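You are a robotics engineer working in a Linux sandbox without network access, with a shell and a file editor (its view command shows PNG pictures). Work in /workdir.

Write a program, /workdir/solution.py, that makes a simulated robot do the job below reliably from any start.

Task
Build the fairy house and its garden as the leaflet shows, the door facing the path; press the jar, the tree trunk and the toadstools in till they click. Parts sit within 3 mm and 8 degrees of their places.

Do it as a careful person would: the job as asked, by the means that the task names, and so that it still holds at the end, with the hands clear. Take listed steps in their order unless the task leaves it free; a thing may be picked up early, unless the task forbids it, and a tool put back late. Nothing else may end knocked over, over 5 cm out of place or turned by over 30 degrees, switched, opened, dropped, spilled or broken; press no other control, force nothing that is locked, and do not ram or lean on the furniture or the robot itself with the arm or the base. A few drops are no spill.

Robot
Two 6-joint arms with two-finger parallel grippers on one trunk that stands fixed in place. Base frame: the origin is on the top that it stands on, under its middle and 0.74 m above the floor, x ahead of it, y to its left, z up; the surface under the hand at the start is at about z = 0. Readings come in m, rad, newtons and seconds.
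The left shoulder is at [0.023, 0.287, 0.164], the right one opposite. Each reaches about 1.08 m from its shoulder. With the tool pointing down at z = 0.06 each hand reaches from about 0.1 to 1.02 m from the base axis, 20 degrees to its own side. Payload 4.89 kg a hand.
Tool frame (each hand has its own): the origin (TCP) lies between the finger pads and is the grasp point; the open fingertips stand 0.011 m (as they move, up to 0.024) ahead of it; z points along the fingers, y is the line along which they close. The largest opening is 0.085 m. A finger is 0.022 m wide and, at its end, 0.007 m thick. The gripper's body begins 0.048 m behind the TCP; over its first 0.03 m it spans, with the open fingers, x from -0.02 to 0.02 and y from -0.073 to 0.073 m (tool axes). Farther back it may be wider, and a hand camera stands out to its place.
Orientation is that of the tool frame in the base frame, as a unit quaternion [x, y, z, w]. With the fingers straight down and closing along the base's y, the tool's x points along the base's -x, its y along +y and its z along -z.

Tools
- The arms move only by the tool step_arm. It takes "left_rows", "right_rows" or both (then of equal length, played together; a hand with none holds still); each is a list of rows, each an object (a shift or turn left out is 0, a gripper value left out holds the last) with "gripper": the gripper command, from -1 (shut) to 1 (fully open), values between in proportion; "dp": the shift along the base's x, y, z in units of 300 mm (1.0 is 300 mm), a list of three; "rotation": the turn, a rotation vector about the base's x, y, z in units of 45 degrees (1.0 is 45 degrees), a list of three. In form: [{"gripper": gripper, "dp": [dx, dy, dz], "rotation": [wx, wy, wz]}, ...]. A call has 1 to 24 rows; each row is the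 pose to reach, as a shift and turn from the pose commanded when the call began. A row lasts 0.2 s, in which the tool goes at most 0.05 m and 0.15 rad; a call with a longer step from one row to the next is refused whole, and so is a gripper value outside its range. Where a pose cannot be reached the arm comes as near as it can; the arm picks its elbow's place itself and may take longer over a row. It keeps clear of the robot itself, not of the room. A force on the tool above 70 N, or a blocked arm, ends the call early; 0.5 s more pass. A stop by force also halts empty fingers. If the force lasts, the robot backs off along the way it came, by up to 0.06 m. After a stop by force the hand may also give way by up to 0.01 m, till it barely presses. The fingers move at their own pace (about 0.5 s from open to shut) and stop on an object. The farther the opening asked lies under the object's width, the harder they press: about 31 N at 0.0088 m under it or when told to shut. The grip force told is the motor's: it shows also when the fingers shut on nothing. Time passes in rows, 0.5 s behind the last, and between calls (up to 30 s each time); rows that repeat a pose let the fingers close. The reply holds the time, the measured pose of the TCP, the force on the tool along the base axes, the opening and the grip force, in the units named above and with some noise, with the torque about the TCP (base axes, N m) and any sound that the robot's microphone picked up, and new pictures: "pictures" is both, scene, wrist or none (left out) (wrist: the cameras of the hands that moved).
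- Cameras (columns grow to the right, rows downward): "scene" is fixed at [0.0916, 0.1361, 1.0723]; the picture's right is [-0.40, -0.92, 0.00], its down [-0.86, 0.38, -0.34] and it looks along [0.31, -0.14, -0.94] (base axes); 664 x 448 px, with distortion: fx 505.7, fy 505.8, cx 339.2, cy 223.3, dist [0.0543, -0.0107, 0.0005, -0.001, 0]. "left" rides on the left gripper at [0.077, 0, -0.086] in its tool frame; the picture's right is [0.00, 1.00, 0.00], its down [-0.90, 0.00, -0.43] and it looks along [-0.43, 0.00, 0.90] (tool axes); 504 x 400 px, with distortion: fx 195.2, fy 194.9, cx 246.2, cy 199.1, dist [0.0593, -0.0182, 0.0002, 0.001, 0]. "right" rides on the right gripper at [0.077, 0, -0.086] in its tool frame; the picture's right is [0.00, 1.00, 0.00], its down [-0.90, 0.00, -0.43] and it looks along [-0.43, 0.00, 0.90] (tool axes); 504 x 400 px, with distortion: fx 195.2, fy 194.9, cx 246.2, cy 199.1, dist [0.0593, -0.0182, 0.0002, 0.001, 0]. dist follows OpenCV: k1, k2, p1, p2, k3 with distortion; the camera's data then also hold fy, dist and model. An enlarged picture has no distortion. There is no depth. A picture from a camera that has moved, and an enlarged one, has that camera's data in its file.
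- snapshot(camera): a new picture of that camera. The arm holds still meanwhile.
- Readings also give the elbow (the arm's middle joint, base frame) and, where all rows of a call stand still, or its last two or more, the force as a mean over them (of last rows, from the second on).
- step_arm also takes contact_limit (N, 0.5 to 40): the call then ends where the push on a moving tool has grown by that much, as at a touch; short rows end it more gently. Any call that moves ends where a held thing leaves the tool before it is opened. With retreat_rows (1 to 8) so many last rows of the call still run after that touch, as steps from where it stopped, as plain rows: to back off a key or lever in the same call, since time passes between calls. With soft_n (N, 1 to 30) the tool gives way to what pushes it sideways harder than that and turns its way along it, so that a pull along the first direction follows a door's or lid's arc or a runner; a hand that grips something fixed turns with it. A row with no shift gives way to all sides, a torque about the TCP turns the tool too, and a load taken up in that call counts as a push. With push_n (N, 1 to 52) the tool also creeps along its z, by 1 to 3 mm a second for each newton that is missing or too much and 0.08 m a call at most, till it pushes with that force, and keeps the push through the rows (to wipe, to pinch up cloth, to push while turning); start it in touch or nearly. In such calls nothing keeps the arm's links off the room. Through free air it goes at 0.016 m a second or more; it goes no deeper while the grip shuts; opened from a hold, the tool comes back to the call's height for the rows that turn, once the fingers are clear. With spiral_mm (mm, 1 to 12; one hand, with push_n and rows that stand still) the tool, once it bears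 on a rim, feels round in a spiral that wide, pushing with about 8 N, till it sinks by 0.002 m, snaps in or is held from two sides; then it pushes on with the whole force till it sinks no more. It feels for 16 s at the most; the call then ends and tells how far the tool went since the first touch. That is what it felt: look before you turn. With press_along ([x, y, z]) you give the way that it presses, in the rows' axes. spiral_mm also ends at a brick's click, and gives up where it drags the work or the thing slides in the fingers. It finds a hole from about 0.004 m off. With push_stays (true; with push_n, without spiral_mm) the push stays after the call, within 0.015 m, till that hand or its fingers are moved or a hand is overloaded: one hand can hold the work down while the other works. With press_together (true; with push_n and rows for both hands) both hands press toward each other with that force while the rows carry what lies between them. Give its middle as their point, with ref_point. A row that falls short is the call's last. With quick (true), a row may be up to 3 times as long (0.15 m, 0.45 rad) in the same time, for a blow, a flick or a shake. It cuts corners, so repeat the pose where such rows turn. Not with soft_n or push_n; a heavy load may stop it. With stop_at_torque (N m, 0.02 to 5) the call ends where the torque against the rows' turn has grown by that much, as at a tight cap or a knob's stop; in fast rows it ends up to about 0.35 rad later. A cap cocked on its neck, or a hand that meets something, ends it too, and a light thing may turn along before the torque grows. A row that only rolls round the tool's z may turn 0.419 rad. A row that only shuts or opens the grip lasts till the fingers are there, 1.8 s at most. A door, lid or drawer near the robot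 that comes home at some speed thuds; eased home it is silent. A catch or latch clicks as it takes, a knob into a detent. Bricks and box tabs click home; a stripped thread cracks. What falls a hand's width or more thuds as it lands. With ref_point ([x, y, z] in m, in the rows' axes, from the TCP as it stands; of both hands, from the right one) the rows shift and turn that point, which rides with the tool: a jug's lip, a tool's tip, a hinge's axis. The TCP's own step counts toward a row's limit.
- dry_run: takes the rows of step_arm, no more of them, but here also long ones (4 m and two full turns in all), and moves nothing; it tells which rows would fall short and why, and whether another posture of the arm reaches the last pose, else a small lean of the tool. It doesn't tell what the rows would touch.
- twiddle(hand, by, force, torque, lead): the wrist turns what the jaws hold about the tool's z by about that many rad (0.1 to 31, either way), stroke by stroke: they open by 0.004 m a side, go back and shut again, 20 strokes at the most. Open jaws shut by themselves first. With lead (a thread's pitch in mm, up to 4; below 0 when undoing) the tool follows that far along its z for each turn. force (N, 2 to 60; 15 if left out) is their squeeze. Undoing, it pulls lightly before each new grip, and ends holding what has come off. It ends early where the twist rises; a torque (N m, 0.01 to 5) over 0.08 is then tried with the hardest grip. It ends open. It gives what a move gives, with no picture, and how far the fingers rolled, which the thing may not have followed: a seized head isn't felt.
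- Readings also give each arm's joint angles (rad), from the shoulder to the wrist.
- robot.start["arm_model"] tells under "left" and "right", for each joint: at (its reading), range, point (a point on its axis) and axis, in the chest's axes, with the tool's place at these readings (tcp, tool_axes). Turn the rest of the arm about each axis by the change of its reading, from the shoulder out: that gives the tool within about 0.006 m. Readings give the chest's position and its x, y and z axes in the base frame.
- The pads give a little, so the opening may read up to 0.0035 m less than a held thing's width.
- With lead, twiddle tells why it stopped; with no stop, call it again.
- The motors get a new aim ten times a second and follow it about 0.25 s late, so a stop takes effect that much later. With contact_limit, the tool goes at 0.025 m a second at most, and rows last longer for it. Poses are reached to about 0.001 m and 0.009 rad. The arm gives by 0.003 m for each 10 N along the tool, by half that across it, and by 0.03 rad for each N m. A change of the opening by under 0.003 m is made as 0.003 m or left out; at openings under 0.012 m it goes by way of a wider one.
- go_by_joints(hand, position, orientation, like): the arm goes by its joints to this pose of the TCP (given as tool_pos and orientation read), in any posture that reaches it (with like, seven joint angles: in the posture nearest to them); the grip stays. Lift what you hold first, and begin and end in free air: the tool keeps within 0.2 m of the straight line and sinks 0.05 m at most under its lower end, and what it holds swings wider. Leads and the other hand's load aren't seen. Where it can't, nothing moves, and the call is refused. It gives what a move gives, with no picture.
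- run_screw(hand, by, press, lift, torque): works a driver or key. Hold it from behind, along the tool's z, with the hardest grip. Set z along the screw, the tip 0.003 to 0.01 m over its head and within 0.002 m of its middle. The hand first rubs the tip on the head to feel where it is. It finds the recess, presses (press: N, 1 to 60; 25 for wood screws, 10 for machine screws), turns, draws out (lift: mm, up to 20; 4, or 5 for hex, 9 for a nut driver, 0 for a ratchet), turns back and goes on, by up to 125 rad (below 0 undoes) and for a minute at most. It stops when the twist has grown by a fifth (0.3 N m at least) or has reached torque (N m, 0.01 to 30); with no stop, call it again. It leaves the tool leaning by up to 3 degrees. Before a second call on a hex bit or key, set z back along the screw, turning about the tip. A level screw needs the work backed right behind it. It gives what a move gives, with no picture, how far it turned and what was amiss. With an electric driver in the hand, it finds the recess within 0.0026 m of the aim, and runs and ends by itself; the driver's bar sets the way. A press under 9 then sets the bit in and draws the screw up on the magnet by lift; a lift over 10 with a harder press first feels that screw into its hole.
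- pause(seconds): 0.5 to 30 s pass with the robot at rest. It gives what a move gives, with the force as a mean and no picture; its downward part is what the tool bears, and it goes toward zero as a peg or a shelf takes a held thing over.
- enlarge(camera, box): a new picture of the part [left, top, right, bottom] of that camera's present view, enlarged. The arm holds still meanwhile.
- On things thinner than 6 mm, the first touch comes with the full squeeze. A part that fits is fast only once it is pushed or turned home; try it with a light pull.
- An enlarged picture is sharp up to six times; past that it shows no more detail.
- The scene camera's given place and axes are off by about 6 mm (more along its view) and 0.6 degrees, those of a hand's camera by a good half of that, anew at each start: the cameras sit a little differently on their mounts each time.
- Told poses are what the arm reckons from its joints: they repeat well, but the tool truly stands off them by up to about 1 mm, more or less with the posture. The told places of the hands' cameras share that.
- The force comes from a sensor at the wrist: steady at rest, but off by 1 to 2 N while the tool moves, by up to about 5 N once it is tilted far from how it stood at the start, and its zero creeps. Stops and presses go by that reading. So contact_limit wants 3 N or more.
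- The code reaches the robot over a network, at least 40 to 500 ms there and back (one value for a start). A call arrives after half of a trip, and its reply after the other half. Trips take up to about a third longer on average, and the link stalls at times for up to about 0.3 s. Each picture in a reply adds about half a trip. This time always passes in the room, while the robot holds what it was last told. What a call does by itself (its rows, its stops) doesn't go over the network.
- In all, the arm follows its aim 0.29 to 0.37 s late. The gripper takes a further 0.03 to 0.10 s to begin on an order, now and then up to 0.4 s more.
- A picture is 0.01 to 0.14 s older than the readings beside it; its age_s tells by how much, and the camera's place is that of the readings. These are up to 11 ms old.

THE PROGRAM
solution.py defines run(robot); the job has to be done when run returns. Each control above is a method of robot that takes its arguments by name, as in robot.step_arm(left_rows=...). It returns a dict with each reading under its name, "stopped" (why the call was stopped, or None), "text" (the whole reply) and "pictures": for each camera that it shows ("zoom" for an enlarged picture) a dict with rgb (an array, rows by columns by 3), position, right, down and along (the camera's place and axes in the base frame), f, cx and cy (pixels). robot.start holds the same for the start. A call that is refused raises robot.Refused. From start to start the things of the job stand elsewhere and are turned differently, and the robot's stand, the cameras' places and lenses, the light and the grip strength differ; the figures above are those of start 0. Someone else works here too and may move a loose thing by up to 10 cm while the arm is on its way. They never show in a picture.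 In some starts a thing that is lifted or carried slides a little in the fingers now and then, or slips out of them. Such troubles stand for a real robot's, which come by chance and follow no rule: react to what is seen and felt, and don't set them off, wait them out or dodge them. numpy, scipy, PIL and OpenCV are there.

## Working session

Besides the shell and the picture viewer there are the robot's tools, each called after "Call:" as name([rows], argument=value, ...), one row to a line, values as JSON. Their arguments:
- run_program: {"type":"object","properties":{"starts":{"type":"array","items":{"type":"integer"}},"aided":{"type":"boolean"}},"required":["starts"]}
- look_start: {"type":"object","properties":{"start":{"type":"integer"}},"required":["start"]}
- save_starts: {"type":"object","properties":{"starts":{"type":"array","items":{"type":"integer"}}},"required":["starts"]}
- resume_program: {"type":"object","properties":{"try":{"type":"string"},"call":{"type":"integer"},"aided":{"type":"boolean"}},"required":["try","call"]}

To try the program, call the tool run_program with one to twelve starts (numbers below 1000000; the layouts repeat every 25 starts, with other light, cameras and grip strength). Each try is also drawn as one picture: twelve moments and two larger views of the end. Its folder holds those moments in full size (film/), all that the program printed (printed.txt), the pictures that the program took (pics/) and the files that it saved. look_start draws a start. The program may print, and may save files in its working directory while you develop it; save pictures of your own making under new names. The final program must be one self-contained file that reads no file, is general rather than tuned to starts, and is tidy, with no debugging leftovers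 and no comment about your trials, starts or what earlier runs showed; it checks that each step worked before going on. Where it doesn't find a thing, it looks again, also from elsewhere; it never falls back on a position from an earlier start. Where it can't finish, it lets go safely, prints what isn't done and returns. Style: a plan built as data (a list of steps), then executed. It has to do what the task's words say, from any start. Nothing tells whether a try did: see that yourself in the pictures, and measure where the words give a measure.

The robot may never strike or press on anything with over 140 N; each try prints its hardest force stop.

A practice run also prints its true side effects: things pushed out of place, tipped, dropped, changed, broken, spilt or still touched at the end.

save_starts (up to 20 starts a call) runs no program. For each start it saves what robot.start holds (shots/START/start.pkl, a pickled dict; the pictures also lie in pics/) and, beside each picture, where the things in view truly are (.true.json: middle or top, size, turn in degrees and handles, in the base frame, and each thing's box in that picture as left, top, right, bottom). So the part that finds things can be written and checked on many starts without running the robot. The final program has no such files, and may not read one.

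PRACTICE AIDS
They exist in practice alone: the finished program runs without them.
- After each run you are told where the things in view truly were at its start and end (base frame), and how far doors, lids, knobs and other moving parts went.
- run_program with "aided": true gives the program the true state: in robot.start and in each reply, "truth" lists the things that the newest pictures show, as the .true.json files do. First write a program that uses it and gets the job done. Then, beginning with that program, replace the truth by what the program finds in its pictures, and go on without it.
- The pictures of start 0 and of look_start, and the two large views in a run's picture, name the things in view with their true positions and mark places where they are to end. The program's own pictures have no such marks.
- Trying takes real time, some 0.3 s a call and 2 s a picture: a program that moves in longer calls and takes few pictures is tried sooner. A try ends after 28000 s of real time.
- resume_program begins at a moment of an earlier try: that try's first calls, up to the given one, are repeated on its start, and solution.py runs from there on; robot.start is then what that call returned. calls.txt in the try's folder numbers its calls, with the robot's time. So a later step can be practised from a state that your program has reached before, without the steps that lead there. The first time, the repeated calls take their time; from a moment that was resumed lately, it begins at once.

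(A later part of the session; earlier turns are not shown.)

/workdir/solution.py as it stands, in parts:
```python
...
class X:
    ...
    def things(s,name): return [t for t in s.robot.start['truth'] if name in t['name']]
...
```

View /workdir/dev/a.png

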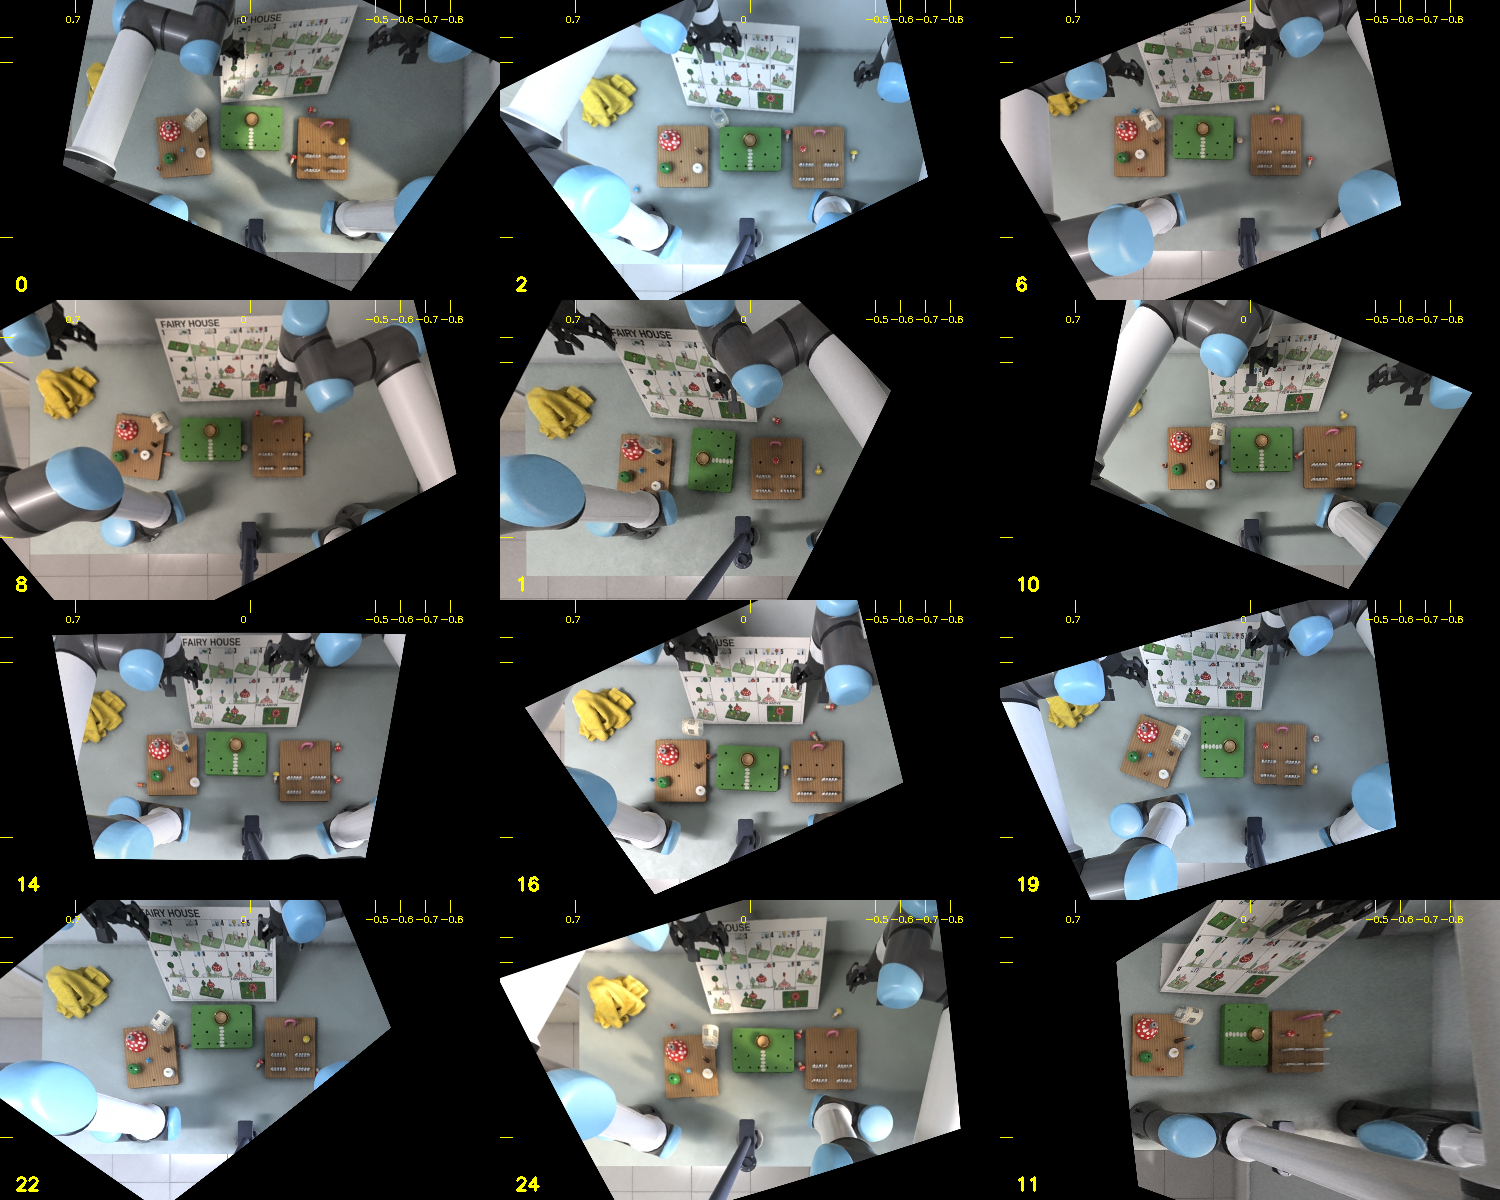

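```bash
cd /workdir && df -h . | tail -1
mkdir -p src && cat > src/00_head.py <<'E'
"""Builds the fairy house and its garden in the leaflet's order.

Every part has a shape model.  The hand cameras fit these models to pictures, a planner
chooses a hand and a grasp that suit both the place where a part lies and its seat, and
each step is looked at afterwards and repeated until the part sits where it should.
Lengths are in metres, except in the tables that say millimetres; poses are 4x4 matrices.
"""
from collections import namedtuple
from dataclasses import dataclass, field
from functools import cached_property, lru_cache
from itertools import product

import cv2
import numpy as np
from numpy.linalg import inv, norm
from scipy.spatial import ConvexHull
from scipy.spatial.transform import Rotation

MM = 0.001
UP = np.array([0.0, 0.0, 1.0])


class Setback(Exception):
    """An action did not work out; the caller looks again and tries anew."""


# ---------------------------------------------------------------- geometry

def shift(x=0.0, y=0.0, z=0.0):
    pose = np.eye(4)
    pose[:3, 3] = x, y, z
    return pose


@lru_cache(maxsize=4096)
def turn(axis, degrees):
    pose = np.eye(4)
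    pose[:3, :3] = Rotation.from_euler(axis, degrees, degrees=True).as_matrix()
    return pose


def twist(vector):
    """The pose for a shift (first three numbers) and a rotation vector (last three)."""
    pose = shift(*vector[:3])
    pose[:3, :3] = cv2.Rodrigues(np.array(vector[3:], float))[0]
    return pose


def moved(pose, points):
    return points @ np.swapaxes(pose[..., :3, :3], -1, -2) + pose[..., None, :3, 3]


def gap(start, end):
    """The shift and the rotation vector, in base axes, that lead from one pose to another."""
    return end[:3, 3] - start[:3, 3], Rotation.from_matrix(end[:3, :3] @ start[:3, :3].T).as_rotvec()


def unit(vectors):
    return vectors / np.maximum(norm(vectors, axis=-1, keepdims=True), 1e-12)


def angle(a, b):
    return np.degrees(np.arccos(np.clip(np.sum(unit(a) * unit(b), axis=-1), -1, 1)))


def heading(vector):
    return float(np.degrees(np.arctan2(vector[1], vector[0])))


def direction(azimuth, lean):
    """The unit vector that leans away from the vertical towards an azimuth."""
    return (turn("z", azimuth) @ turn("y", lean))[:3, 2]


def tool_facing(yaw, pitch=0.0):
    """Fingers down, then leant about the closing line, then turned about the vertical."""
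    return turn("z", yaw) @ turn("y", 180 + pitch)


E
cat > src/10_shapes.py <<'E'
# ---------------------------------------------------------------- shapes (millimetres)

@dataclass(eq=False)
class Piece:
    """A convex piece of one colour.  A piece with `faces` is a print on a surface that faces that way."""
    colour: str
    points: np.ndarray
    faces: np.ndarray = None

    @cached_property
    def planes(self):
        return np.unique(ConvexHull(self.points).equations.round(7), axis=0)

    @cached_property
    def middle(self):
        return (self.points.min(axis=0) + self.points.max(axis=0)) / 2


def circle(count):
    angles = np.arange(count) * 2 * np.pi / count
    return np.c_[np.cos(angles), np.sin(angles)]


def lathe(colour, *profile, at=(0, 0)):
    """A solid of revolution from (radius, height) pairs."""
    rim = circle(48 if max(profile)[0] > 12 else 24)
    return Piece(colour, np.vstack([np.c_[at + r * rim, np.full(len(rim), h)] for r, h in profile]) * MM)


def arc(radius, height, middle, start=-90, end=90):
    """The (radius, height) pairs along an ellipse, between two latitudes."""
    return [(radius * np.cos(a), middle + height * np.sin(a)) for a in np.radians(np.linspace(start, end, 11))]


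def prism(colour, outline, half_depth):
    """An outline in x and z, drawn out along y."""
    return Piece(colour, np.array([(x, y, z) for x, z in outline for y in (-half_depth, half_depth)]) * MM)


def block(colour, xs, ys, zs):
    return Piece(colour, np.array(list(product(xs, ys, zs)), float) * MM)


def plate(colour, length, width, height, corner):
    rim = corner * circle(32)
    rim += np.sign(rim + 1e-6) * [length / 2 - corner, width / 2 - corner]
    return Piece(colour, np.array([(*p, z) for p in rim for z in (0, height)]) * MM)


def spot(colour, at, radii, height):
    return Piece(colour, np.c_[at + circle(24) * radii, np.full(24, height)] * MM, UP)


def peg(radius, x=0):
    return lathe("wood", (radius - 0.8, 0), (radius, 1), (radius, 11), at=(x, 0))


def toadstool(colour):
    return [peg(4), lathe("cream", (6.5, 11), (5.5, 28)), lathe(colour, (13, 28), *arc(13, 12, 30, 0))]


def hoop(radius, height, tube):
    """A half ring of tube that stands in the x-z plane."""
    rings = [moved(shift(z=height) @ turn("y", -a), np.insert(tube * circle(16) + (radius, 0), 2, 0, axis=1))
             for a in range(0, 181, 20)]
    return [Piece("pink", np.vstack(pair) * MM) for pair in zip(rings, rings[1:])]


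def label_print(colour, azimuth, outline):
    """A print on the jar's label, from (distance round the label, height) pairs."""
    points = [(*(29.1 * direction(azimuth + np.degrees(s / 29), 90)[:2]), h) for s, h in outline]
    return Piece(colour, np.array(points) * MM, direction(azimuth, 90))


STOOL_SEATS = [(-58, -22), (58, -22), (78, 53)]
TRUNK_SEAT, RING = (-86, 54), (0, 31)
SMALL_HOLES = [(s * x, y) for s in (-1, 1) for x, y in [(17, -68), (50, -68), (94, -68), (107, -36), (107, 8)]]

SHAPES = {
    "slab": [plate("lawn", 240, 170, 22, 12), lathe("wood", (30, 22), (30, 32), at=RING)]
            + [spot("white", (2 * (i % 2) - 1, -7 - 14 * i), (9.5, 6.25), 22) for i in range(6)]
            + [spot("dark", at, 3.7, 22) for at in SMALL_HOLES]
            + [spot("dark", at, 4.7, 22) for at in STOOL_SEATS + [TRUNK_SEAT]],
    "left board": [plate("wood", 200, 240, 18, 6)],
    "right board": [plate("wood", 200, 240, 18, 6)],
    "leaflet": [Piece("paper", np.array([(x, y, z) for x in (-210, 210) for y, z in [(0, 0), (135, 265), (193, 0)]]) * MM)],
    "candle": [lathe("white", (18, 0), (18, 19)), lathe("yellow", (3, 19), (4.5, 25), (3, 31), (0.3, 37))],
    "jar": [lathe("glass", (25, 0), (25, 15)), lathe("cream", (29, 15), (29, 75.5)), lathe("glass", (29, 75.5), (27, 78))],
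    "yellow toadstool": toadstool("yellow"),
    "red toadstool": toadstool("red"),
    "trunk": [peg(4), lathe("bark", (8.5, 11), (6.5, 51)), lathe("wood", (3, 51), (3, 70), (2.2, 71))],
    "crown": [lathe("leaf", *arc(21.5, 21.8, 19, -60.6, 60.6))],
    "bird": [peg(3), lathe("blue", *arc(8, 8, 18, -60)), lathe("blue", *arc(5.5, 5.5, 28.5)),
             block("blue", (-3, 3), (6, 15), (20, 23))],
    "roof": [lathe("red", *arc(43, 33, 0, 0, 76)), lathe("grey", (10.5, 32), (10.5, 50))],
    "pot": [peg(3), lathe("clay", (7.5, 11), (7, 26)), lathe("clay", (8, 26), (8, 30))],
    "fence": [peg(3, -22), peg(3, 22)]
             + [prism("white", [(x - 3.5, 11), (x + 3.5, 11), (x + 3.5, 40), (x, 44), (x - 3.5, 40)], 3.2)
                for x in range(-22, 23, 11)]
             + [block("white", (-29, 29), (-2, 2), (h - 2, h + 2)) for h in (18.5, 32.5)],
    "arch": [peg(3, -17), peg(3, 17)] + hoop(17, 48, 4.25)
            + [lathe("pink", (4.25, 11), (4.25, 48), at=(x, 0)) for x in (-17, 17)],
}


@dataclass(eq=False)
class Thing:
    name: str
    kind: str
    pose: np.ndarray = None

    @property
    def pieces(self):
        return SHAPES[self.kind]

    @cached_property
    def points(self):
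        return np.vstack([piece.points for piece in self.pieces])

    @cached_property
    def middle(self):
        return (self.points.min(axis=0) + self.points.max(axis=0)) / 2

    @cached_property
    def radius(self):
        return norm(self.points - self.middle, axis=1).max()

    @property
    def centre(self):
        return moved(self.pose, self.middle)[0]


E
cat > src/20_arm.py <<'E'
# ---------------------------------------------------------------- arms and grippers

SHOULDER = np.array([0.06, -0.42, 0.164])      # of the right arm; the left arm is its mirror image
UPPER_ARM, FOREARM, WRIST_SIDE, WRIST_STEP, WRIST_TO_TCP = 0.425, 0.392, 0.134, 0.1, 0.242
JOINT_RANGES = np.array([(-2.0, 2.0), (-1.5, 1.85), (0.35, 2.8), (-1.05, 4.65), (0.35, 2.8), (-2.95, 2.95)])
MIRROR = {"right": np.diag([1.0, 1, 1, 1]), "left": np.diag([1.0, -1, 1, 1])}
OTHER = {"right": "left", "left": "right"}
WIDEST = 0.085
CAMERA = shift(0.077, 0, -0.0855) @ turn("y", -25.65) @ turn("z", 90)


def arm_plane(swing):
    """The forward and the sideways direction of the plane in which the arm bends."""
    cos, sin = np.cos(swing), np.sin(swing)
    return np.stack([cos, sin, 0 * cos], -1), np.stack([-sin, cos, 0 * cos], -1)


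def joints_for(hand, tools):
    """The joint angles for tool poses; not-a-number where a pose is out of reach."""
    tools = MIRROR[hand] @ tools @ MIRROR[hand]
    x, z = tools[..., :3, 0], tools[..., :3, 2]
    wrist = tools[..., :3, 3] - WRIST_TO_TCP * z - SHOULDER
    with np.errstate(invalid="ignore"):
        out = norm(wrist[..., :2], axis=-1)
        swing = np.arctan2(wrist[..., 1], wrist[..., 0]) - np.arcsin(WRIST_SIDE / np.where(out > 0.16, out, np.nan))
        ahead, side = arm_plane(swing)
        lean = np.arctan2(-np.sum(z * ahead, -1), -z[..., 2])
        step = np.cos(lean)[..., None] * ahead - np.sin(lean)[..., None] * UP
        reach = wrist - WRIST_STEP * step
        far, high = np.sum(reach * ahead, -1), reach[..., 2]
        elbow = np.arccos((far ** 2 + high ** 2 - UPPER_ARM ** 2 - FOREARM ** 2) / (2 * UPPER_ARM * FOREARM))
        lift = np.arctan2(far, high) - np.arctan2(FOREARM * np.sin(elbow), UPPER_ARM + FOREARM * np.cos(elbow))
        roll = np.arctan2(np.sum(x * np.cross(step, z), -1), -np.sum(x * step, -1))
        joints = np.stack([swing, lift, elbow, lift + elbow - lean, np.arccos(np.sum(z * side, -1)), roll], -1)
    within = ((joints >= JOINT_RANGES[:, 0]) & (joints <= JOINT_RANGES[:, 1])).all(axis=-1)
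    return np.where(within[..., None], joints, np.nan)


def posture(hand, joints):
    """The tool poses for joint angles, and balls (x, y, z, radius) round the arm's root and its outer end."""
    swing, lift, elbow, bend, sway, roll = joints.T[..., None]
    ahead, side = arm_plane(swing[:, 0])
    upper = np.sin(lift) * ahead + np.cos(lift) * UP
    fore = np.sin(lift + elbow) * ahead + np.cos(lift + elbow) * UP
    lean = lift + elbow - bend
    step = np.cos(lean) * ahead - np.sin(lean) * UP
    z = np.cos(sway) * side - np.sin(sway) * (np.cos(lean) * UP + np.sin(lean) * ahead)
    x = np.sin(roll) * np.cross(step, z) - np.cos(roll) * step
    y = np.cross(z, x)
    base = SHOULDER + 0 * z
    knee = base + UPPER_ARM * upper + FOREARM * fore
    wrist = knee + WRIST_SIDE * side + WRIST_STEP * step
    tcp = wrist + WRIST_TO_TCP * z
    tools = np.tile(np.eye(4), (len(z), 1, 1))
    tools[:, :3] = np.stack([x, y, z, tcp], -1)

    def balls(*rods):
        chain = [np.c_[a + t * (b - a), np.full(len(z), r)] for a, b, r, n in rods for t in np.linspace(0, 1, n)]
        return np.stack(chain, axis=1) @ MIRROR[hand]

    root = balls((base - 0.13 * UP, base + 0.02 * UP, 0.06, 5), (base + 0.038 * side, base + 0.158 * side, 0.06, 4),
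                 (base + 0.138 * side, base + 0.138 * side + UPPER_ARM * upper, 0.05, 14))
    end = balls((knee - FOREARM * fore, knee - 0.03 * fore, 0.042, 10), (knee - 0.013 * side, knee + 0.127 * side, 0.04, 5),
                (wrist - 0.11 * step, wrist + 0.01 * step, 0.04, 4), (wrist - 0.02 * z, tcp - 0.09 * z, 0.04, 7),
                (tcp - 0.07 * z - 0.055 * y, tcp - 0.07 * z + 0.055 * y, 0.02, 4),
                (tcp - 0.05 * y, tcp + 0.05 * y, 0.015, 4), (tcp + 0.08 * x - 0.093 * z, tcp, 0.025, 1))
    return MIRROR[hand] @ tools @ MIRROR[hand], root, end


def apart(balls, others):
    """The least distance between two sets of balls."""
    between = norm(balls[..., :, None, :3] - others[..., None, :, :3], axis=-1)
    return (between - balls[..., :, None, 3] - others[..., None, :, 3]).min(axis=(-1, -2))


def fingertip(opening):
    """How far the fingertips stand ahead of the TCP."""
    return float(np.sqrt(0.0571 ** 2 - (opening / 2 - 0.005) ** 2)) - 0.0321


def skin(xs, ys, zs, pitch):
    """Points on the faces of a box."""
    axes = [np.linspace(a, b, int(np.ceil(abs(b - a) / pitch)) + 1) for a, b in (xs, ys, zs)]
    points = np.array(list(product(*axes)))
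    return points[((points == points.min(axis=0)) | (points == points.max(axis=0))).any(axis=1)]


@lru_cache(maxsize=None)
def gripper_skin(opening):
    """Points on the fingers, and on the rest of the hand, in the tool frame."""
    inner, tip = opening / 2, fingertip(opening)
    finger = np.vstack([skin((-0.011, 0.011), (inner, inner + 0.0075), (tip - 0.006, tip), 0.004),
                        skin((-0.011, 0.011), (inner, inner + 0.015), (tip - 0.038, tip - 0.008), 0.005)])
    links = [skin((-0.016, 0.016), (inner, inner + 0.03), (tip - 0.055, tip - 0.042), 0.01),
             skin((-0.02, 0.02), (0.0, 0.04 + opening / 2.6), (-0.08, -0.045), 0.012),
             skin((0.062, 0.094), (0.0, 0.022), (-0.112, -0.078), 0.012)]
    body = [np.c_[0.038 * circle(20), np.full(20, z)] for z in np.arange(-0.15, -0.06, 0.012)]
    links = np.vstack(links)
    return np.vstack([finger, finger * (1, -1, 1)]), np.vstack([links, links * (1, -1, 1), *body])


E
cat > src/30_room.py <<'E'
# ---------------------------------------------------------------- what the arms must keep clear of

CELL, MAP_CORNER, MAP_SIZE = 0.002, np.array([-0.3, -0.9]), (600, 950)
NEAREST_WALL, WALL_BEHIND_LEAFLET, SIDE_WALL = 0.68, 0.25, -0.68
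SHELF_DEPTH, SHELF_HEIGHT = 0.235, 0.585
CAMERA_POLE = np.array([(x, 0.0, z, 0.06) for x in (-0.03, 0.02) for z in np.arange(0, 1.0, 0.06)])
FINGER_ROOM = (0.002, 0.004, 0.006, 0.010)
UNDERSIDE = np.array([direction(a, lean) for a in range(0, 360, 45) for lean in (90, 135)] + [-UP])


class Relief:
    """A height map of the given things.  Whatever stays above it can also rise straight up."""

    def __init__(self, things):
        self.heights = np.zeros(MAP_SIZE, np.float32)
        self.grown = {0: self.heights}
        for thing in things:
            for piece in thing.pieces:
                if piece.faces is None:
                    self.add(piece, thing.pose)

    def add(self, piece, pose):
        corners = (moved(pose, piece.points)[:, :2] - MAP_CORNER) / CELL
        low = np.clip(np.floor(corners.min(axis=0)), 0, MAP_SIZE).astype(int)
        high = np.clip(np.ceil(corners.max(axis=0)) + 1, 0, MAP_SIZE).astype(int)
        window = slice(low[0], high[0]), slice(low[1], high[1])
        planes = piece.planes @ inv(pose)
        room = -(np.moveaxis(np.mgrid[window], 0, -1) * CELL + MAP_CORNER) @ planes[:, :2].T - planes[:, 3]
        upper = planes[:, 2] > 1e-6
        top = (room[..., upper] / planes[upper, 2]).min(axis=-1)
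        bottom = (room[..., ~upper] / np.minimum(planes[~upper, 2], -1e-6)).max(axis=-1)
        self.heights[window] = np.maximum(self.heights[window], np.where(bottom <= top, top, 0))

    def at(self, points, margin=0.0):
        """The greatest height within a margin of each point."""
        cells = round(margin / CELL)
        if cells not in self.grown:
            disc = np.hypot(*np.mgrid[-cells:cells + 1, -cells:cells + 1]) <= cells + 0.45
            self.grown[cells] = cv2.dilate(self.heights, disc.astype(np.uint8))
        index = np.clip(np.rint((points[..., :2] - MAP_CORNER) / CELL).astype(int), 0, np.subtract(MAP_SIZE, 1))
        return self.grown[cells][index[..., 0], index[..., 1]]

    def below(self, points, margin, height):
        """Whether each set of points keeps a margin to the sides and a height above everything."""
        return (points[..., 2] >= self.at(points, margin) + height).all(axis=-1)


class Room:
    """The things whose places are known, the walls, and the robot itself."""

    def __init__(self, things):
        self.things = things
        self.resting_arm = {}
        self.reliefs = {}

    def __getitem__(self, name):
        return next(thing for thing in self.things if thing.name == name)

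    def known(self, but=None):
        return [thing for thing in self.things if thing.pose is not None and thing is not but]

    def relief(self, but=None):
        key = b"".join(thing.pose.tobytes() for thing in self.known(but))
        if key not in self.reliefs:
            self.reliefs = dict(list(self.reliefs.items())[-2:])
            self.reliefs[key] = Relief(self.known(but))
        return self.reliefs[key]

    def reachable(self, hand, tools):
        """Whether the arm can take each tool pose, clear of the robot, the walls, the shelf and the things."""
        joints = joints_for(hand, tools)
        free = ~np.isnan(joints[:, 0])
        if free.any():
            _, root, end = posture(hand, joints[free])
            leaflet = self["leaflet"].pose
            wall = NEAREST_WALL if leaflet is None else leaflet[0, 3] + WALL_BEHIND_LEAFLET
            x, y, z, radius = np.moveaxis(np.concatenate([root, end], axis=1), -1, 0)
            shelf = (x + radius > wall - SHELF_DEPTH) & (z + radius > SHELF_HEIGHT)
            good = ~(shelf | (x + radius > wall - 0.02) | (y - radius < SIDE_WALL)).any(axis=1)
            good &= apart(end[:, 4:], root) > 0.034
            good &= apart(end, np.vstack([CAMERA_POLE, self.resting_arm[OTHER[hand]]])) > 0.04
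            links = end[:, :24, None]
            under = (links[..., :3] + links[..., 3:] * UNDERSIDE).reshape(len(end), -1, 3)
            free[free] = good & self.relief().below(under, 0.016, 0.012)
        return free

    def finger_room(self, hand, tools, opening, but=None):
        """The sideways room that the fingers have in each tool pose; 0 where the pose is not possible."""
        fingers, body = gripper_skin(round(opening, 3))
        relief = self.relief(but)
        free = relief.below(moved(tools, fingers), FINGER_ROOM[0], 0.0012)
        free[free] = relief.below(moved(tools[free], body), 0.006, 0.005)
        free[free] = self.reachable(hand, tools[free])
        room = np.zeros(len(tools))
        points = moved(tools[free], fingers)
        room[free] = np.max([margin * relief.below(points, margin, 0.0012) for margin in FINGER_ROOM], axis=0)
        return room

    def aloft(self, hand, tools, opening, load=None):
        """Whether the hand, with the points of what it carries, is well clear of everything in each pose."""
        points = np.vstack(gripper_skin(round(opening, 3)) + (() if load is None else (load,)))
        free = self.relief().below(moved(tools, points), 0.016, 0.015)
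        free[free] = self.reachable(hand, tools[free])
        return free


E
cat > src/40_motion.py <<'E'
# ---------------------------------------------------------------- moving the arms

PARKED = {"left": shift(0.35, 0.56, 0.38) @ tool_facing(0), "right": shift(0.35, -0.53, 0.38) @ tool_facing(0)}
ROW_SHIFT, ROW_TURN, ROWS_A_CALL = 0.04, 0.135, 20


def line(start, end, step=ROW_SHIFT):
    """Evenly spaced poses after `start`, up to `end`."""
    offset, spin = gap(start, end)
    count = int(max(1, np.ceil(norm(offset) / step), np.ceil(norm(spin) / ROW_TURN)))
    origin = shift(*start[:3, 3])
    return np.array([origin @ twist(np.r_[offset, spin] * t) @ inv(origin) @ start
                     for t in np.arange(1, count + 1) / count])


def swing(hand, start, end, fineness=1):
    """Poses after `start`, up to `end`, for an even motion of the joints; None if either is out of reach."""
    first, last = joints_for(hand, np.array([start, end]))
    if np.isnan(first + last).any():
        return None

    def poses(count):
        return posture(hand, np.linspace(first, last, count + 1))[0]

    trial = poses(12)
    longest = max(max(norm(offset) / ROW_SHIFT, norm(spin) / ROW_TURN) for offset, spin in map(gap, trial, trial[1:]))
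    return poses(fineness * int(np.ceil(max(12 * longest, np.abs(last - first).max() / 0.2, 1))))[1:]


def raised(pose, height):
    return shift(z=max(0.0, height - pose[2, 3])) @ pose


class Arms:
    """Moves one arm at a time while the other is parked."""

    def __init__(self, robot, room):
        self.robot, self.room = robot, room
        self.reading = robot.start
        self.active = None
        self.load = None
        for hand, pose in PARKED.items():
            room.resting_arm[hand] = np.concatenate(posture(hand, joints_for(hand, pose[None]))[1:], axis=1)[0]

    def tool(self, hand):
        pose = shift(*self.reading[hand + "_tool_pos"])
        pose[:3, :3] = Rotation.from_quat(self.reading[hand + "_orientation"]).as_matrix()
        return pose

    def opening(self, hand):
        return float(np.clip(self.reading[hand + "_width"], 0, WIDEST))

    def step(self, hand, poses, **options):
        """Runs one call's worth of poses, and tells why it was stopped, if it was."""
        rows = [{"dp": list(offset / 0.3), "rotation": list(spin / (np.pi / 4))}
                for offset, spin in (gap(self.tool(hand), pose) for pose in poses)]
        return self.send(hand, rows, **options)

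    def send(self, hand, rows, **options):
        try:
            self.reading = self.robot.step_arm(**{hand + "_rows": rows}, **options)
        except self.robot.Refused as refusal:
            raise Setback(f"the robot refused a move ({refusal})")
        return self.reading["stopped"]

    def follow(self, hand, poses):
        """Moves through free air."""
        for part in np.array_split(poses, int(np.ceil(len(poses) / ROWS_A_CALL))):
            stopped = self.step(hand, [*part, part[-1]])
            if stopped or norm(gap(self.tool(hand), part[-1])[0]) > 0.008:
                raise Setback(stopped or "the arm fell short of its aim")

    def straight(self, hand, pose, step=ROW_SHIFT):
        self.follow(hand, line(self.tool(hand), pose, step))

    def grip(self, hand, opening):
        self.send(hand, [{"gripper": float(np.clip(2 * opening / WIDEST - 1, -1, 1))}])

    def route(self, hand, start, end):
        """The lowest free way: straight up, across, straight down.  None if there is none."""
        low = min(start[2, 3], end[2, 3])
        for height in np.arange(low, 0.46, 0.025):
            a, b = raised(start, height), raised(end, height)
            across = swing(hand, a, b, fineness=3)
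            if (across is not None and self.room.aloft(hand, np.r_[[a], across], self.opening(hand), self.load).all()
                    and self.room.reachable(hand, np.r_[line(start, a), line(end, b)]).all()):
                legs = [(start, line(start, a)), (a, swing(hand, a, b)), (b, line(b, end))]
                return [poses for first, poses in legs if not np.allclose(first, poses[-1], atol=3e-4)]
        return None

    def go(self, hand, end):
        if self.active not in (None, hand):
            self.park()
        self.active = hand
        legs = self.route(hand, self.tool(hand), end)
        for x, height in product((0.38, 0.3), (0.26, 0.36)):
            if legs is None:
                between = MIRROR[hand] @ shift(x, -0.16, height) @ tool_facing(0) @ MIRROR[hand]
                halves = self.route(hand, self.tool(hand), between), self.route(hand, between, end)
                legs = None if None in halves else halves[0] + halves[1]
        if legs is None:
            raise Setback("there is no free way for the arm")
        for poses in legs:
            self.follow(hand, poses)

    def park(self):
        if self.active:
            self.go(self.active, PARKED[self.active])
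            self.active = None

    def clear_the_table(self):
        """Draws both hands back from under the shelf before raising them."""
        for hand, parked in PARKED.items():
            self.straight(hand, shift(z=self.tool(hand)[2, 3] - parked[2, 3]) @ parked)
            self.straight(hand, parked)


E
cat > build.sh <<'E'
#!/bin/bash
# build.sh [extra files...] : concatenates the modules
cd /workdir; cat src/*.py "$@" > solution.py; python3 -m py_compile solution.py && wc -l solution.py
E
chmod +x build.sh; ./build.sh; python3 - <<'E'
import pickle,time
from solution import *
S=pickle.load(open('shots/0/start.pkl','rb'))
class R: start=S
room=Room([Thing('leaflet','leaflet'),Thing('slab','slab',shift(.4,0,0)@turn('z',-90)),Thing('roof','roof',shift(.4,.3,.018))]); A=Arms(R,room)
for h in('left','right'):
    T=A.tool(h); q=joints_for(h,T[None]); print(q.round(3),S[h+'_joint angles'],np.abs(posture(h,q)[0][0]-T).max())
    c=S['pictures'][h]; C=shift(*c['position']); C[:3,:3]=np.c_[c['right'],c['down'],c['along']]; print((inv(CAMERA)@inv(T)@C).round(4))
t=time.time(); r=room.relief(); print(time.time()-t, r.heights.max(), [len(x) for x in gripper_skin(0.05)])
t=time.time(); print(room.aloft('left',PARKED['left'][None],0.085),room.aloft('right',PARKED['right'][None],0.085),time.time()-t)
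t=time.time(); L=A.route('left',PARKED['left'],shift(.4,0,.1)@tool_facing(90,30)); print([len(l) for l in L],time.time()-t)
E
```

```text
/dev/vda        252G  1.7G   80G   2% /
535 solution.py
[[0.275 0.125 1.622 1.747 1.571 0.277]] [0.276, 0.124, 0.0, 1.621, 1.747, 1.571, 0.276] 1.1102230246251565e-16
[[ 1.0e+00  1.0e-03 -1.1e-03  6.0e-04]
 [-1.1e-03  1.0e+00 -1.0e-04 -1.0e-04]
 [ 1.0e-03  1.0e-04  1.0e+00  0.0e+00]
 [ 0.0e+00  0.0e+00  0.0e+00  1.0e+00]]
[[-0.131  0.048  1.705  1.754  1.571 -0.133]] [-0.133, 0.047, 0.0, 1.707, 1.754, 1.571, -0.133] 1.1102230246251565e-16
[[ 1.e+00  8.e-04 -7.e-04  3.e-04]
 [-8.e-04  1.e+00 -3.e-04 -1.e-04]
 [ 7.e-04  3.e-04  1.e+00  7.e-04]
 [ 0.e+00  0.e+00  0.e+00  1.e+00]]
0.05437779426574707 0.068 [372, 548]
[ True] [ True] 0.018589496612548828Traceback (most recent call last):
  File "<stdin>", line 11, in <module>
TypeError: 'NoneType' object is not iterable
```

```bash
cd /workdir && cat > src/50_view.py <<'E'
# ---------------------------------------------------------------- taking pictures

PICTURE = np.array([504, 400])
LEANS = [direction(azimuth, lean) for lean in (14, 27, 45) for azimuth in range(0, 360, 30)] + [UP]
LOOKS = np.array([tool_facing(yaw, pitch) for yaw in range(-180, 180, 20) for pitch in (-30, -15, 0, 15, 30, 45)])


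class View:
    """An undistorted picture from a hand's camera, with the pose of the camera and of the hand."""

    def __init__(self, picture, mount, tool, opening):
        self.rgb = np.asarray(picture["rgb"], np.uint8)
        self.focal, self.middle = picture["f"], np.array([picture["cx"], picture["cy"]])
        self.told = shift(*picture["position"])
        self.told[:3, :3] = np.c_[picture["right"], picture["down"], picture["along"]]
        self.camera = self.told @ mount
        self.tool, self.opening = tool, opening

    @property
    def eye(self):
        return self.camera[:3, 3]

    def project(self, points):
        local = (points - self.eye) @ self.camera[:3, :3]
        return local[..., :2] / np.maximum(local[..., 2:], 0.01) * self.focal + self.middle


class Eyes:
    def __init__(self, robot, arms):
        self.robot, self.arms, self.room = robot, arms, arms.room
        self.mounts = {hand: np.eye(4) for hand in PARKED}

    def shoot(self, hand, target, radius):
        """An enlarged picture of the ball round a target, from where the hand is."""
        lens, tool = self.robot.start["pictures"][hand], self.arms.tool(hand)
        local = moved(inv(tool @ CAMERA), target)[0]
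        half = np.clip(lens["f"] * radius / local[2], PICTURE[1] / 12, PICTURE[1] / 2) * PICTURE / PICTURE[1]
        middle = np.clip(local[:2] / local[2] * lens["f"] + (lens["cx"], lens["cy"]), half, PICTURE - half)
        box = [int(round(edge)) for edge in (*(middle - half), *(middle + half))]
        picture = self.robot.enlarge(camera=hand, box=box)["pictures"]["zoom"]
        return View(picture, self.mounts[hand], tool, self.arms.opening(hand))

    def viewpoint(self, hand, target, radius, distance, taken=(), side=None, thing=None):
        """A free tool pose for seeing a target: from a new side or the given one, and with little travel."""
        sides = np.array(LEANS)
        cost = np.abs(angle(sides, UP) - 27) / 15 if side is None else angle(sides, side) / 8
        for view in taken:
            cost = cost + np.maximum(0, 48 - angle(sides, view.eye - target)) / 6
        sight = target + sides[:, None] * np.arange(0.012, 0.25, 0.004)[:, None]
        cost = cost + 3 * sum(~self.room.relief(thing).below(sight, margin, 0) for margin in (0, 0.01))
        tools, costs = [], []
        for (way, way_cost), farther in product(zip(sides, cost), (0, 0.03, 0.06, 0.1)):
            cameras = shift(*(target + way * (distance + farther))) @ LOOKS @ shift(*-CAMERA[:3, 3])
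            local = -way @ (cameras @ CAMERA)[:, :3, :3]
            spread = np.degrees(np.arctan(radius / (distance + farther)))
            across, down = np.degrees(np.arctan2(local[:, :2], local[:, 2:])).T
            framed = (down + min(spread, 22) < 6) & (down > -32) & (np.abs(across) < max(40 - spread, 14))
            tools.append(cameras[framed])
            costs.append((way_cost + 20 * farther + np.abs(across) / 40 + np.abs(down + 14) / 40)[framed])
        tools, costs = np.concatenate(tools), np.concatenate(costs)
        travel = joints_for(hand, tools) - joints_for(hand, self.arms.tool(hand))
        costs = costs + np.nan_to_num(norm(travel, axis=1), nan=99) + angle(tools[:, :3, 2], -UP) / 40
        for batch in np.array_split(np.argsort(costs), len(costs) // 50 + 1):
            free = batch[self.room.aloft(hand, tools[batch], WIDEST)]
            if len(free):
                return tools[free[0]], costs[free[0]]
        return None, np.inf

    def look(self, hand, target, radius, distance=0.22, **wishes):
        """Goes to a viewpoint and takes a picture; the other hand takes over if this one cannot get there."""
        tool, cost = self.viewpoint(hand, target, radius, distance, **wishes)
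        if cost > 9:
            other_tool, other_cost = self.viewpoint(OTHER[hand], target, radius, distance, **wishes)
            if other_cost + 4 < cost:
                hand, tool = OTHER[hand], other_tool
        if tool is None:
            raise Setback("no camera can be brought to see the place")
        self.arms.go(hand, tool)
        return self.shoot(hand, target, radius)


E
cat > dev/rec.py <<'E'
# ---- dev only: recording
import pickle, time
REC=[]
def record(view,tag,robot_truth=None):
    REC.append(dict(tag=tag,png=cv2.imencode('.png',view.rgb)[1].tobytes(),f=view.focal,middle=view.middle,told=view.told,camera=view.camera,tool=view.tool,opening=view.opening,truth=robot_truth))
KINDS={'garden slab':'slab','small electric candle':'candle','spotted roof':'roof','chimney pot':'pot','tree crown':'crown','little bird':'bird','picket fence':'fence','garden arch':'arch','cottage jar':'jar','tree trunk':'trunk','toadstool':'red toadstool'}
def truth_things(truth):
    out=[]
    for t in truth:
        if t['name'] in KINDS:
            th=Thing(KINDS[t['name']],KINDS[t['name']]); R=turn('z',float(t['yaw']))@turn('x',float(t['tilt'])); th.pose=shift(*t['centre'])@R@shift(*-th.middle); out.append(th)
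    return out
E
cat > dev/e7.py <<'E'
def run(robot):
    things=truth_things(robot.start['truth'])
    off=np.round(([t for t in things if t.kind=='arch'][0].centre[0]-0.45)/0.05)*0.05
    slab=[t for t in things if t.kind=='slab'][0]
    room=Room(things+[Thing('leaflet','leaflet',shift(0.51+off,slab.centre[1],0)@turn('z',-90))])
    arms=Arms(robot,room); eyes=Eyes(robot,arms)
    def look(tag,hand,*a,**k):
        try:
            v=eyes.look(hand,*a,**k); record(v,tag+' '+arms.active); return v
        except Setback as e: print('SETBACK',tag,e)
    try:
        arms.clear_the_table()
        c=slab.centre
        for hand,sg in (('left',1),('right',-1)):
            if hand=='left':
                look('centre',hand,np.array([0.42,0.06,0]),0.26,0.40,side=direction(180,14))
            for yaw,side in ((-70,direction(90,14)),(0,direction(180,14)),(70,direction(270,14)),(0,direction(0,14))):
                R=tool_facing(yaw+sg*25,0); 
                for dist in (0.27,0.31):
                    T=shift(*(c+side*dist))@R@shift(*-CAMERA[:3,3])
                    if room.aloft(hand,T[None],WIDEST)[0]: break
                else: print('no cal',hand,yaw); continue
                try: arms.go(hand,T); record(eyes.shoot(hand,c,0.13),'cal '+hand)
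                except Setback as e: print('SETBACK cal',e)
            mid=np.array([0.38+off,c[1]+sg*0.27,0])
            for az in (90,270): look('survey',hand,mid,0.22,0.38,side=direction(az,14))
            for t in things:
                if t.kind!='slab' and (t.kind in('fence','arch','red toadstool'))==(hand=='right'):
                    vs=[]
                    for i in range(2):
                        v=look(f'close {t.kind} {things.index(t)}',hand,t.centre,t.radius+0.022,taken=vs,thing=t)
                        if v: vs.append(v)
        arms.park()
    finally:
        pickle.dump(dict(rec=REC,truth=robot.start['truth']),open('rec.pkl','wb')); print(len(REC),'pictures, t',arms.reading['t'])
E
cat > dev/fake.py <<'E'
# kinematic stand-in for the robot: checks planning only
import pickle,json,glob,numpy as np
from scipy.spatial.transform import Rotation as Rot
def layout_truth(s):
    T={}
    for f in glob.glob(f'/workdir/shots/{s}/pics/*.true.json'):
        for t in json.load(open(f))['things']: T[(t['name'],tuple(t['centre']))]=t
    return list(T.values())
class Fake:
    class Refused(Exception): pass
    def __init__(s,n):
        s.start=pickle.load(open(f'/workdir/shots/{n}/start.pkl','rb')); s.start['truth']=layout_truth(n); s.r=dict(s.start); s.calls=0
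    def step_arm(s,**k):
        s.r=dict(s.r); s.calls+=1
        for h in('left','right'):
            rows=k.get(h+'_rows')
            if not rows: continue
            assert len(rows)<=24
            p=np.zeros(3);R=Rot.identity()
            for r in rows:
                p1=np.array(r.get('dp',[0,0,0]))*0.3;R1=Rot.from_rotvec(np.array(r.get('rotation',[0,0,0]))*np.pi/4)
                assert np.linalg.norm(p1-p)<0.0501 and (R1*R.inv()).magnitude()<0.1501,(np.linalg.norm(p1-p),(R1*R.inv()).magnitude())
                p,R=p1,R1
                if 'gripper' in r: s.r[h+'_width']=(r['gripper']+1)*0.0425
            s.r[h+'_tool_pos']=list(np.array(s.r[h+'_tool_pos'])+p); s.r[h+'_orientation']=list((R*Rot.from_quat(s.r[h+'_orientation'])).as_quat()); s.r['t']+=0.2*len(rows)+0.7
        return s.r
    def enlarge(s,camera,box):
        from solution import CAMERA,shift
        T=shift(*s.r[camera+'_tool_pos']); T[:3,:3]=Rot.from_quat(s.r[camera+'_orientation']).as_matrix(); C=T@CAMERA
        return {'pictures':{'zoom':dict(rgb=np.zeros((400,504,3),'u1'),f=500,cx=252,cy=200,position=C[:3,3],right=C[:3,0],down=C[:3,1],along=C[:3,2])}}
E
./build.sh dev/rec.py dev/e7.py && mkdir -p /tmp/w && cd /tmp/w && PYTHONPATH=/workdir:/workdir/dev python3 - <<'E'
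import time,solution,fake
for s in (0,1,2,16,8):
    t=time.time(); r=fake.Fake(s); solution.REC.clear(); solution.run(r); print(s,r.calls,round(time.time()-t,1),[x['tag'] for x in solution.REC if x['tag'].startswith('close') and (x['tag'].endswith('right')!=any(k in x['tag'] for k in('fence','arch','toad')))])
E
```

```text
663 solution.pyTraceback (most recent call last):
  File "<stdin>", line 1, in <module>
  File "/workdir/solution.py", line 13, in <module>
    import cv2
ModuleNotFoundError: No module named 'cv2'
```

```bash
echo $PYTHONPATH; cd /tmp/w && PYTHONPATH=$PYTHONPATH:/workdir:/workdir/dev python3 - <<'E'
import time,solution,fake
for s in (0,1,2,16,8):
    t=time.time(); r=fake.Fake(s); solution.REC.clear(); solution.run(r); print(s,r.calls,round(time.time()-t,1),[x['tag'] for x in solution.REC if x['tag'].startswith('close') and (x['tag'].endswith('right')!=any(k in x['tag'] for k in('fence','arch','toad')))])
E
```

```text
no cal left 0
no cal right 0
41 pictures, t 114.20000000000005
0 48 5.1 []
SETBACK centre there is no free way for the arm
SETBACK cal there is no free way for the arm
SETBACK cal there is no free way for the arm
SETBACK cal there is no free way for the arm
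SETBACK cal there is no free way for the arm
SETBACK cal there is no free way for the arm
SETBACK cal there is no free way for the arm
SETBACK cal there is no free way for the arm
SETBACK cal there is no free way for the arm
SETBACK survey there is no free way for the arm
33 pictures, t 94.39999999999999
1 46 12.6 []
43 pictures, t 127.60000000000001
2 54 4.3 []
SETBACK centre there is no free way for the arm
SETBACK cal there is no free way for the arm
SETBACK cal there is no free way for the arm
SETBACK cal there is no free way for the arm
SETBACK cal there is no free way for the arm
SETBACK cal there is no free way for the arm
SETBACK cal there is no free way for the arm
SETBACK cal there is no free way for the arm
SETBACK cal there is no free way for the arm
SETBACK survey there is no free way for the arm
33 pictures, t 97.00000000000001
16 46 12.1 []
43 pictures, t 120.20000000000003
8 52 3.5 []
```

```bash
cd /workdir && python3 - <<'E'
import re
p='src/40_motion.py'; s=open(p).read()
s=s.replace('shift(0.35, 0.56, 0.38)','shift(0.40, 0.58, 0.29)').replace('shift(0.35, -0.53, 0.38)','shift(0.40, -0.52, 0.29)')
s=s.replace('''        """Draws both hands back from under the shelf before raising them."""
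        for hand, parked in PARKED.items():
            self.straight(hand, shift(z=self.tool(hand)[2, 3] - parked[2, 3]) @ parked)
''','''        for hand, parked in PARKED.items():
''')
open(p,'w').write(s)
p='src/30_room.py'; s=open(p).read()
s=s.replace('0.68, 0.25, -0.68','0.68, 0.265, -0.69'); open(p,'w').write(s)
E
./build.sh dev/rec.py dev/e7.py; cat > dev/f1.py <<'E'
import time,solution,fake,sys
for s in map(int,sys.argv[1:]):
    t=time.time(); r=fake.Fake(s); solution.REC.clear(); solution.run(r); print(s,r.calls,round(time.time()-t,1),[x['tag'] for x in solution.REC if x['tag'].startswith('close') and (x['tag'].endswith('right')!=any(k in x['tag'] for k in('fence','arch','toad')))])
E
cd /tmp/w && python3 /workdir/dev/f1.py $(seq 0 24) 2>&1 | grep -v pictures
```

```text
661 solution.py
no cal left 0
no cal right 0
0 46 3.0 []
SETBACK centre there is no free way for the arm
SETBACK cal there is no free way for the arm
SETBACK cal there is no free way for the arm
SETBACK cal there is no free way for the arm
SETBACK cal there is no free way for the arm
SETBACK cal there is no free way for the arm
SETBACK cal there is no free way for the arm
SETBACK cal there is no free way for the arm
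SETBACK cal there is no free way for the arm
SETBACK survey there is no free way for the arm
SETBACK survey there is no free way for the arm
SETBACK close fence 6 there is no free way for the arm
SETBACK close fence 6 there is no free way for the arm
Traceback (most recent call last):
  File "/workdir/dev/f1.py", line 3, in <module>
    t=time.time(); r=fake.Fake(s); solution.REC.clear(); solution.run(r); print(s,r.calls,round(time.time()-t,1),[x['tag'] for x in solution.REC if x['tag'].startswith('close') and (x['tag'].endswith('right')!=any(k in x['tag'] for k in('fence','arch','toad')))])
                                                         ~~~~~~~~~~~~^^^
  File "/workdir/solution.py", line 659, in run
    arms.park()
    ~~~~~~~~~^^
  File "/workdir/solution.py", line 526, in park
    self.go(self.active, PARKED[self.active])
    ~~~~~~~^^^^^^^^^^^^^^^^^^^^^^^^^^^^^^^^^^
  File "/workdir/solution.py", line 520, in go
    raise Setback("there is no free way for the arm")
solution.Setback: there is no free way for the arm
```

```bash
cd /workdir && sed -i 's/shift(0.40, 0.58, 0.29)/shift(0.38, 0.58, 0.27)/; s/shift(0.40, -0.52, 0.29)/shift(0.38, -0.52, 0.27)/' src/40_motion.py && ./build.sh dev/rec.py dev/e7.py; cd /tmp/w && python3 /workdir/dev/f1.py $(seq 0 24) 2>&1 | grep -v pictures
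```

```text
661 solution.py
no cal left 0
no cal right 0
0 45 3.0 []
1 57 3.2 []
2 49 3.2 []
3 52 2.3 []
4 49 2.3 []
no cal left 0
no cal right 0
5 46 2.0 []
6 47 2.2 []
7 47 2.3 []
8 50 2.0 []
9 54 2.8 []
10 50 3.1 []
11 47 2.4 []
12 47 2.4 []
no cal left 0
no cal right 0
13 47 2.3 []
no cal left 0
no cal right 0
14 48 2.8 []
15 50 2.7 []
16 53 3.2 []
17 51 3.3 []
18 50 3.3 []
19 50 3.2 []
20 54 3.3 []
21 47 2.4 []
no cal left 0
no cal right 0
22 47 2.1 []
23 50 2.2 []
24 49 2.3 []
```

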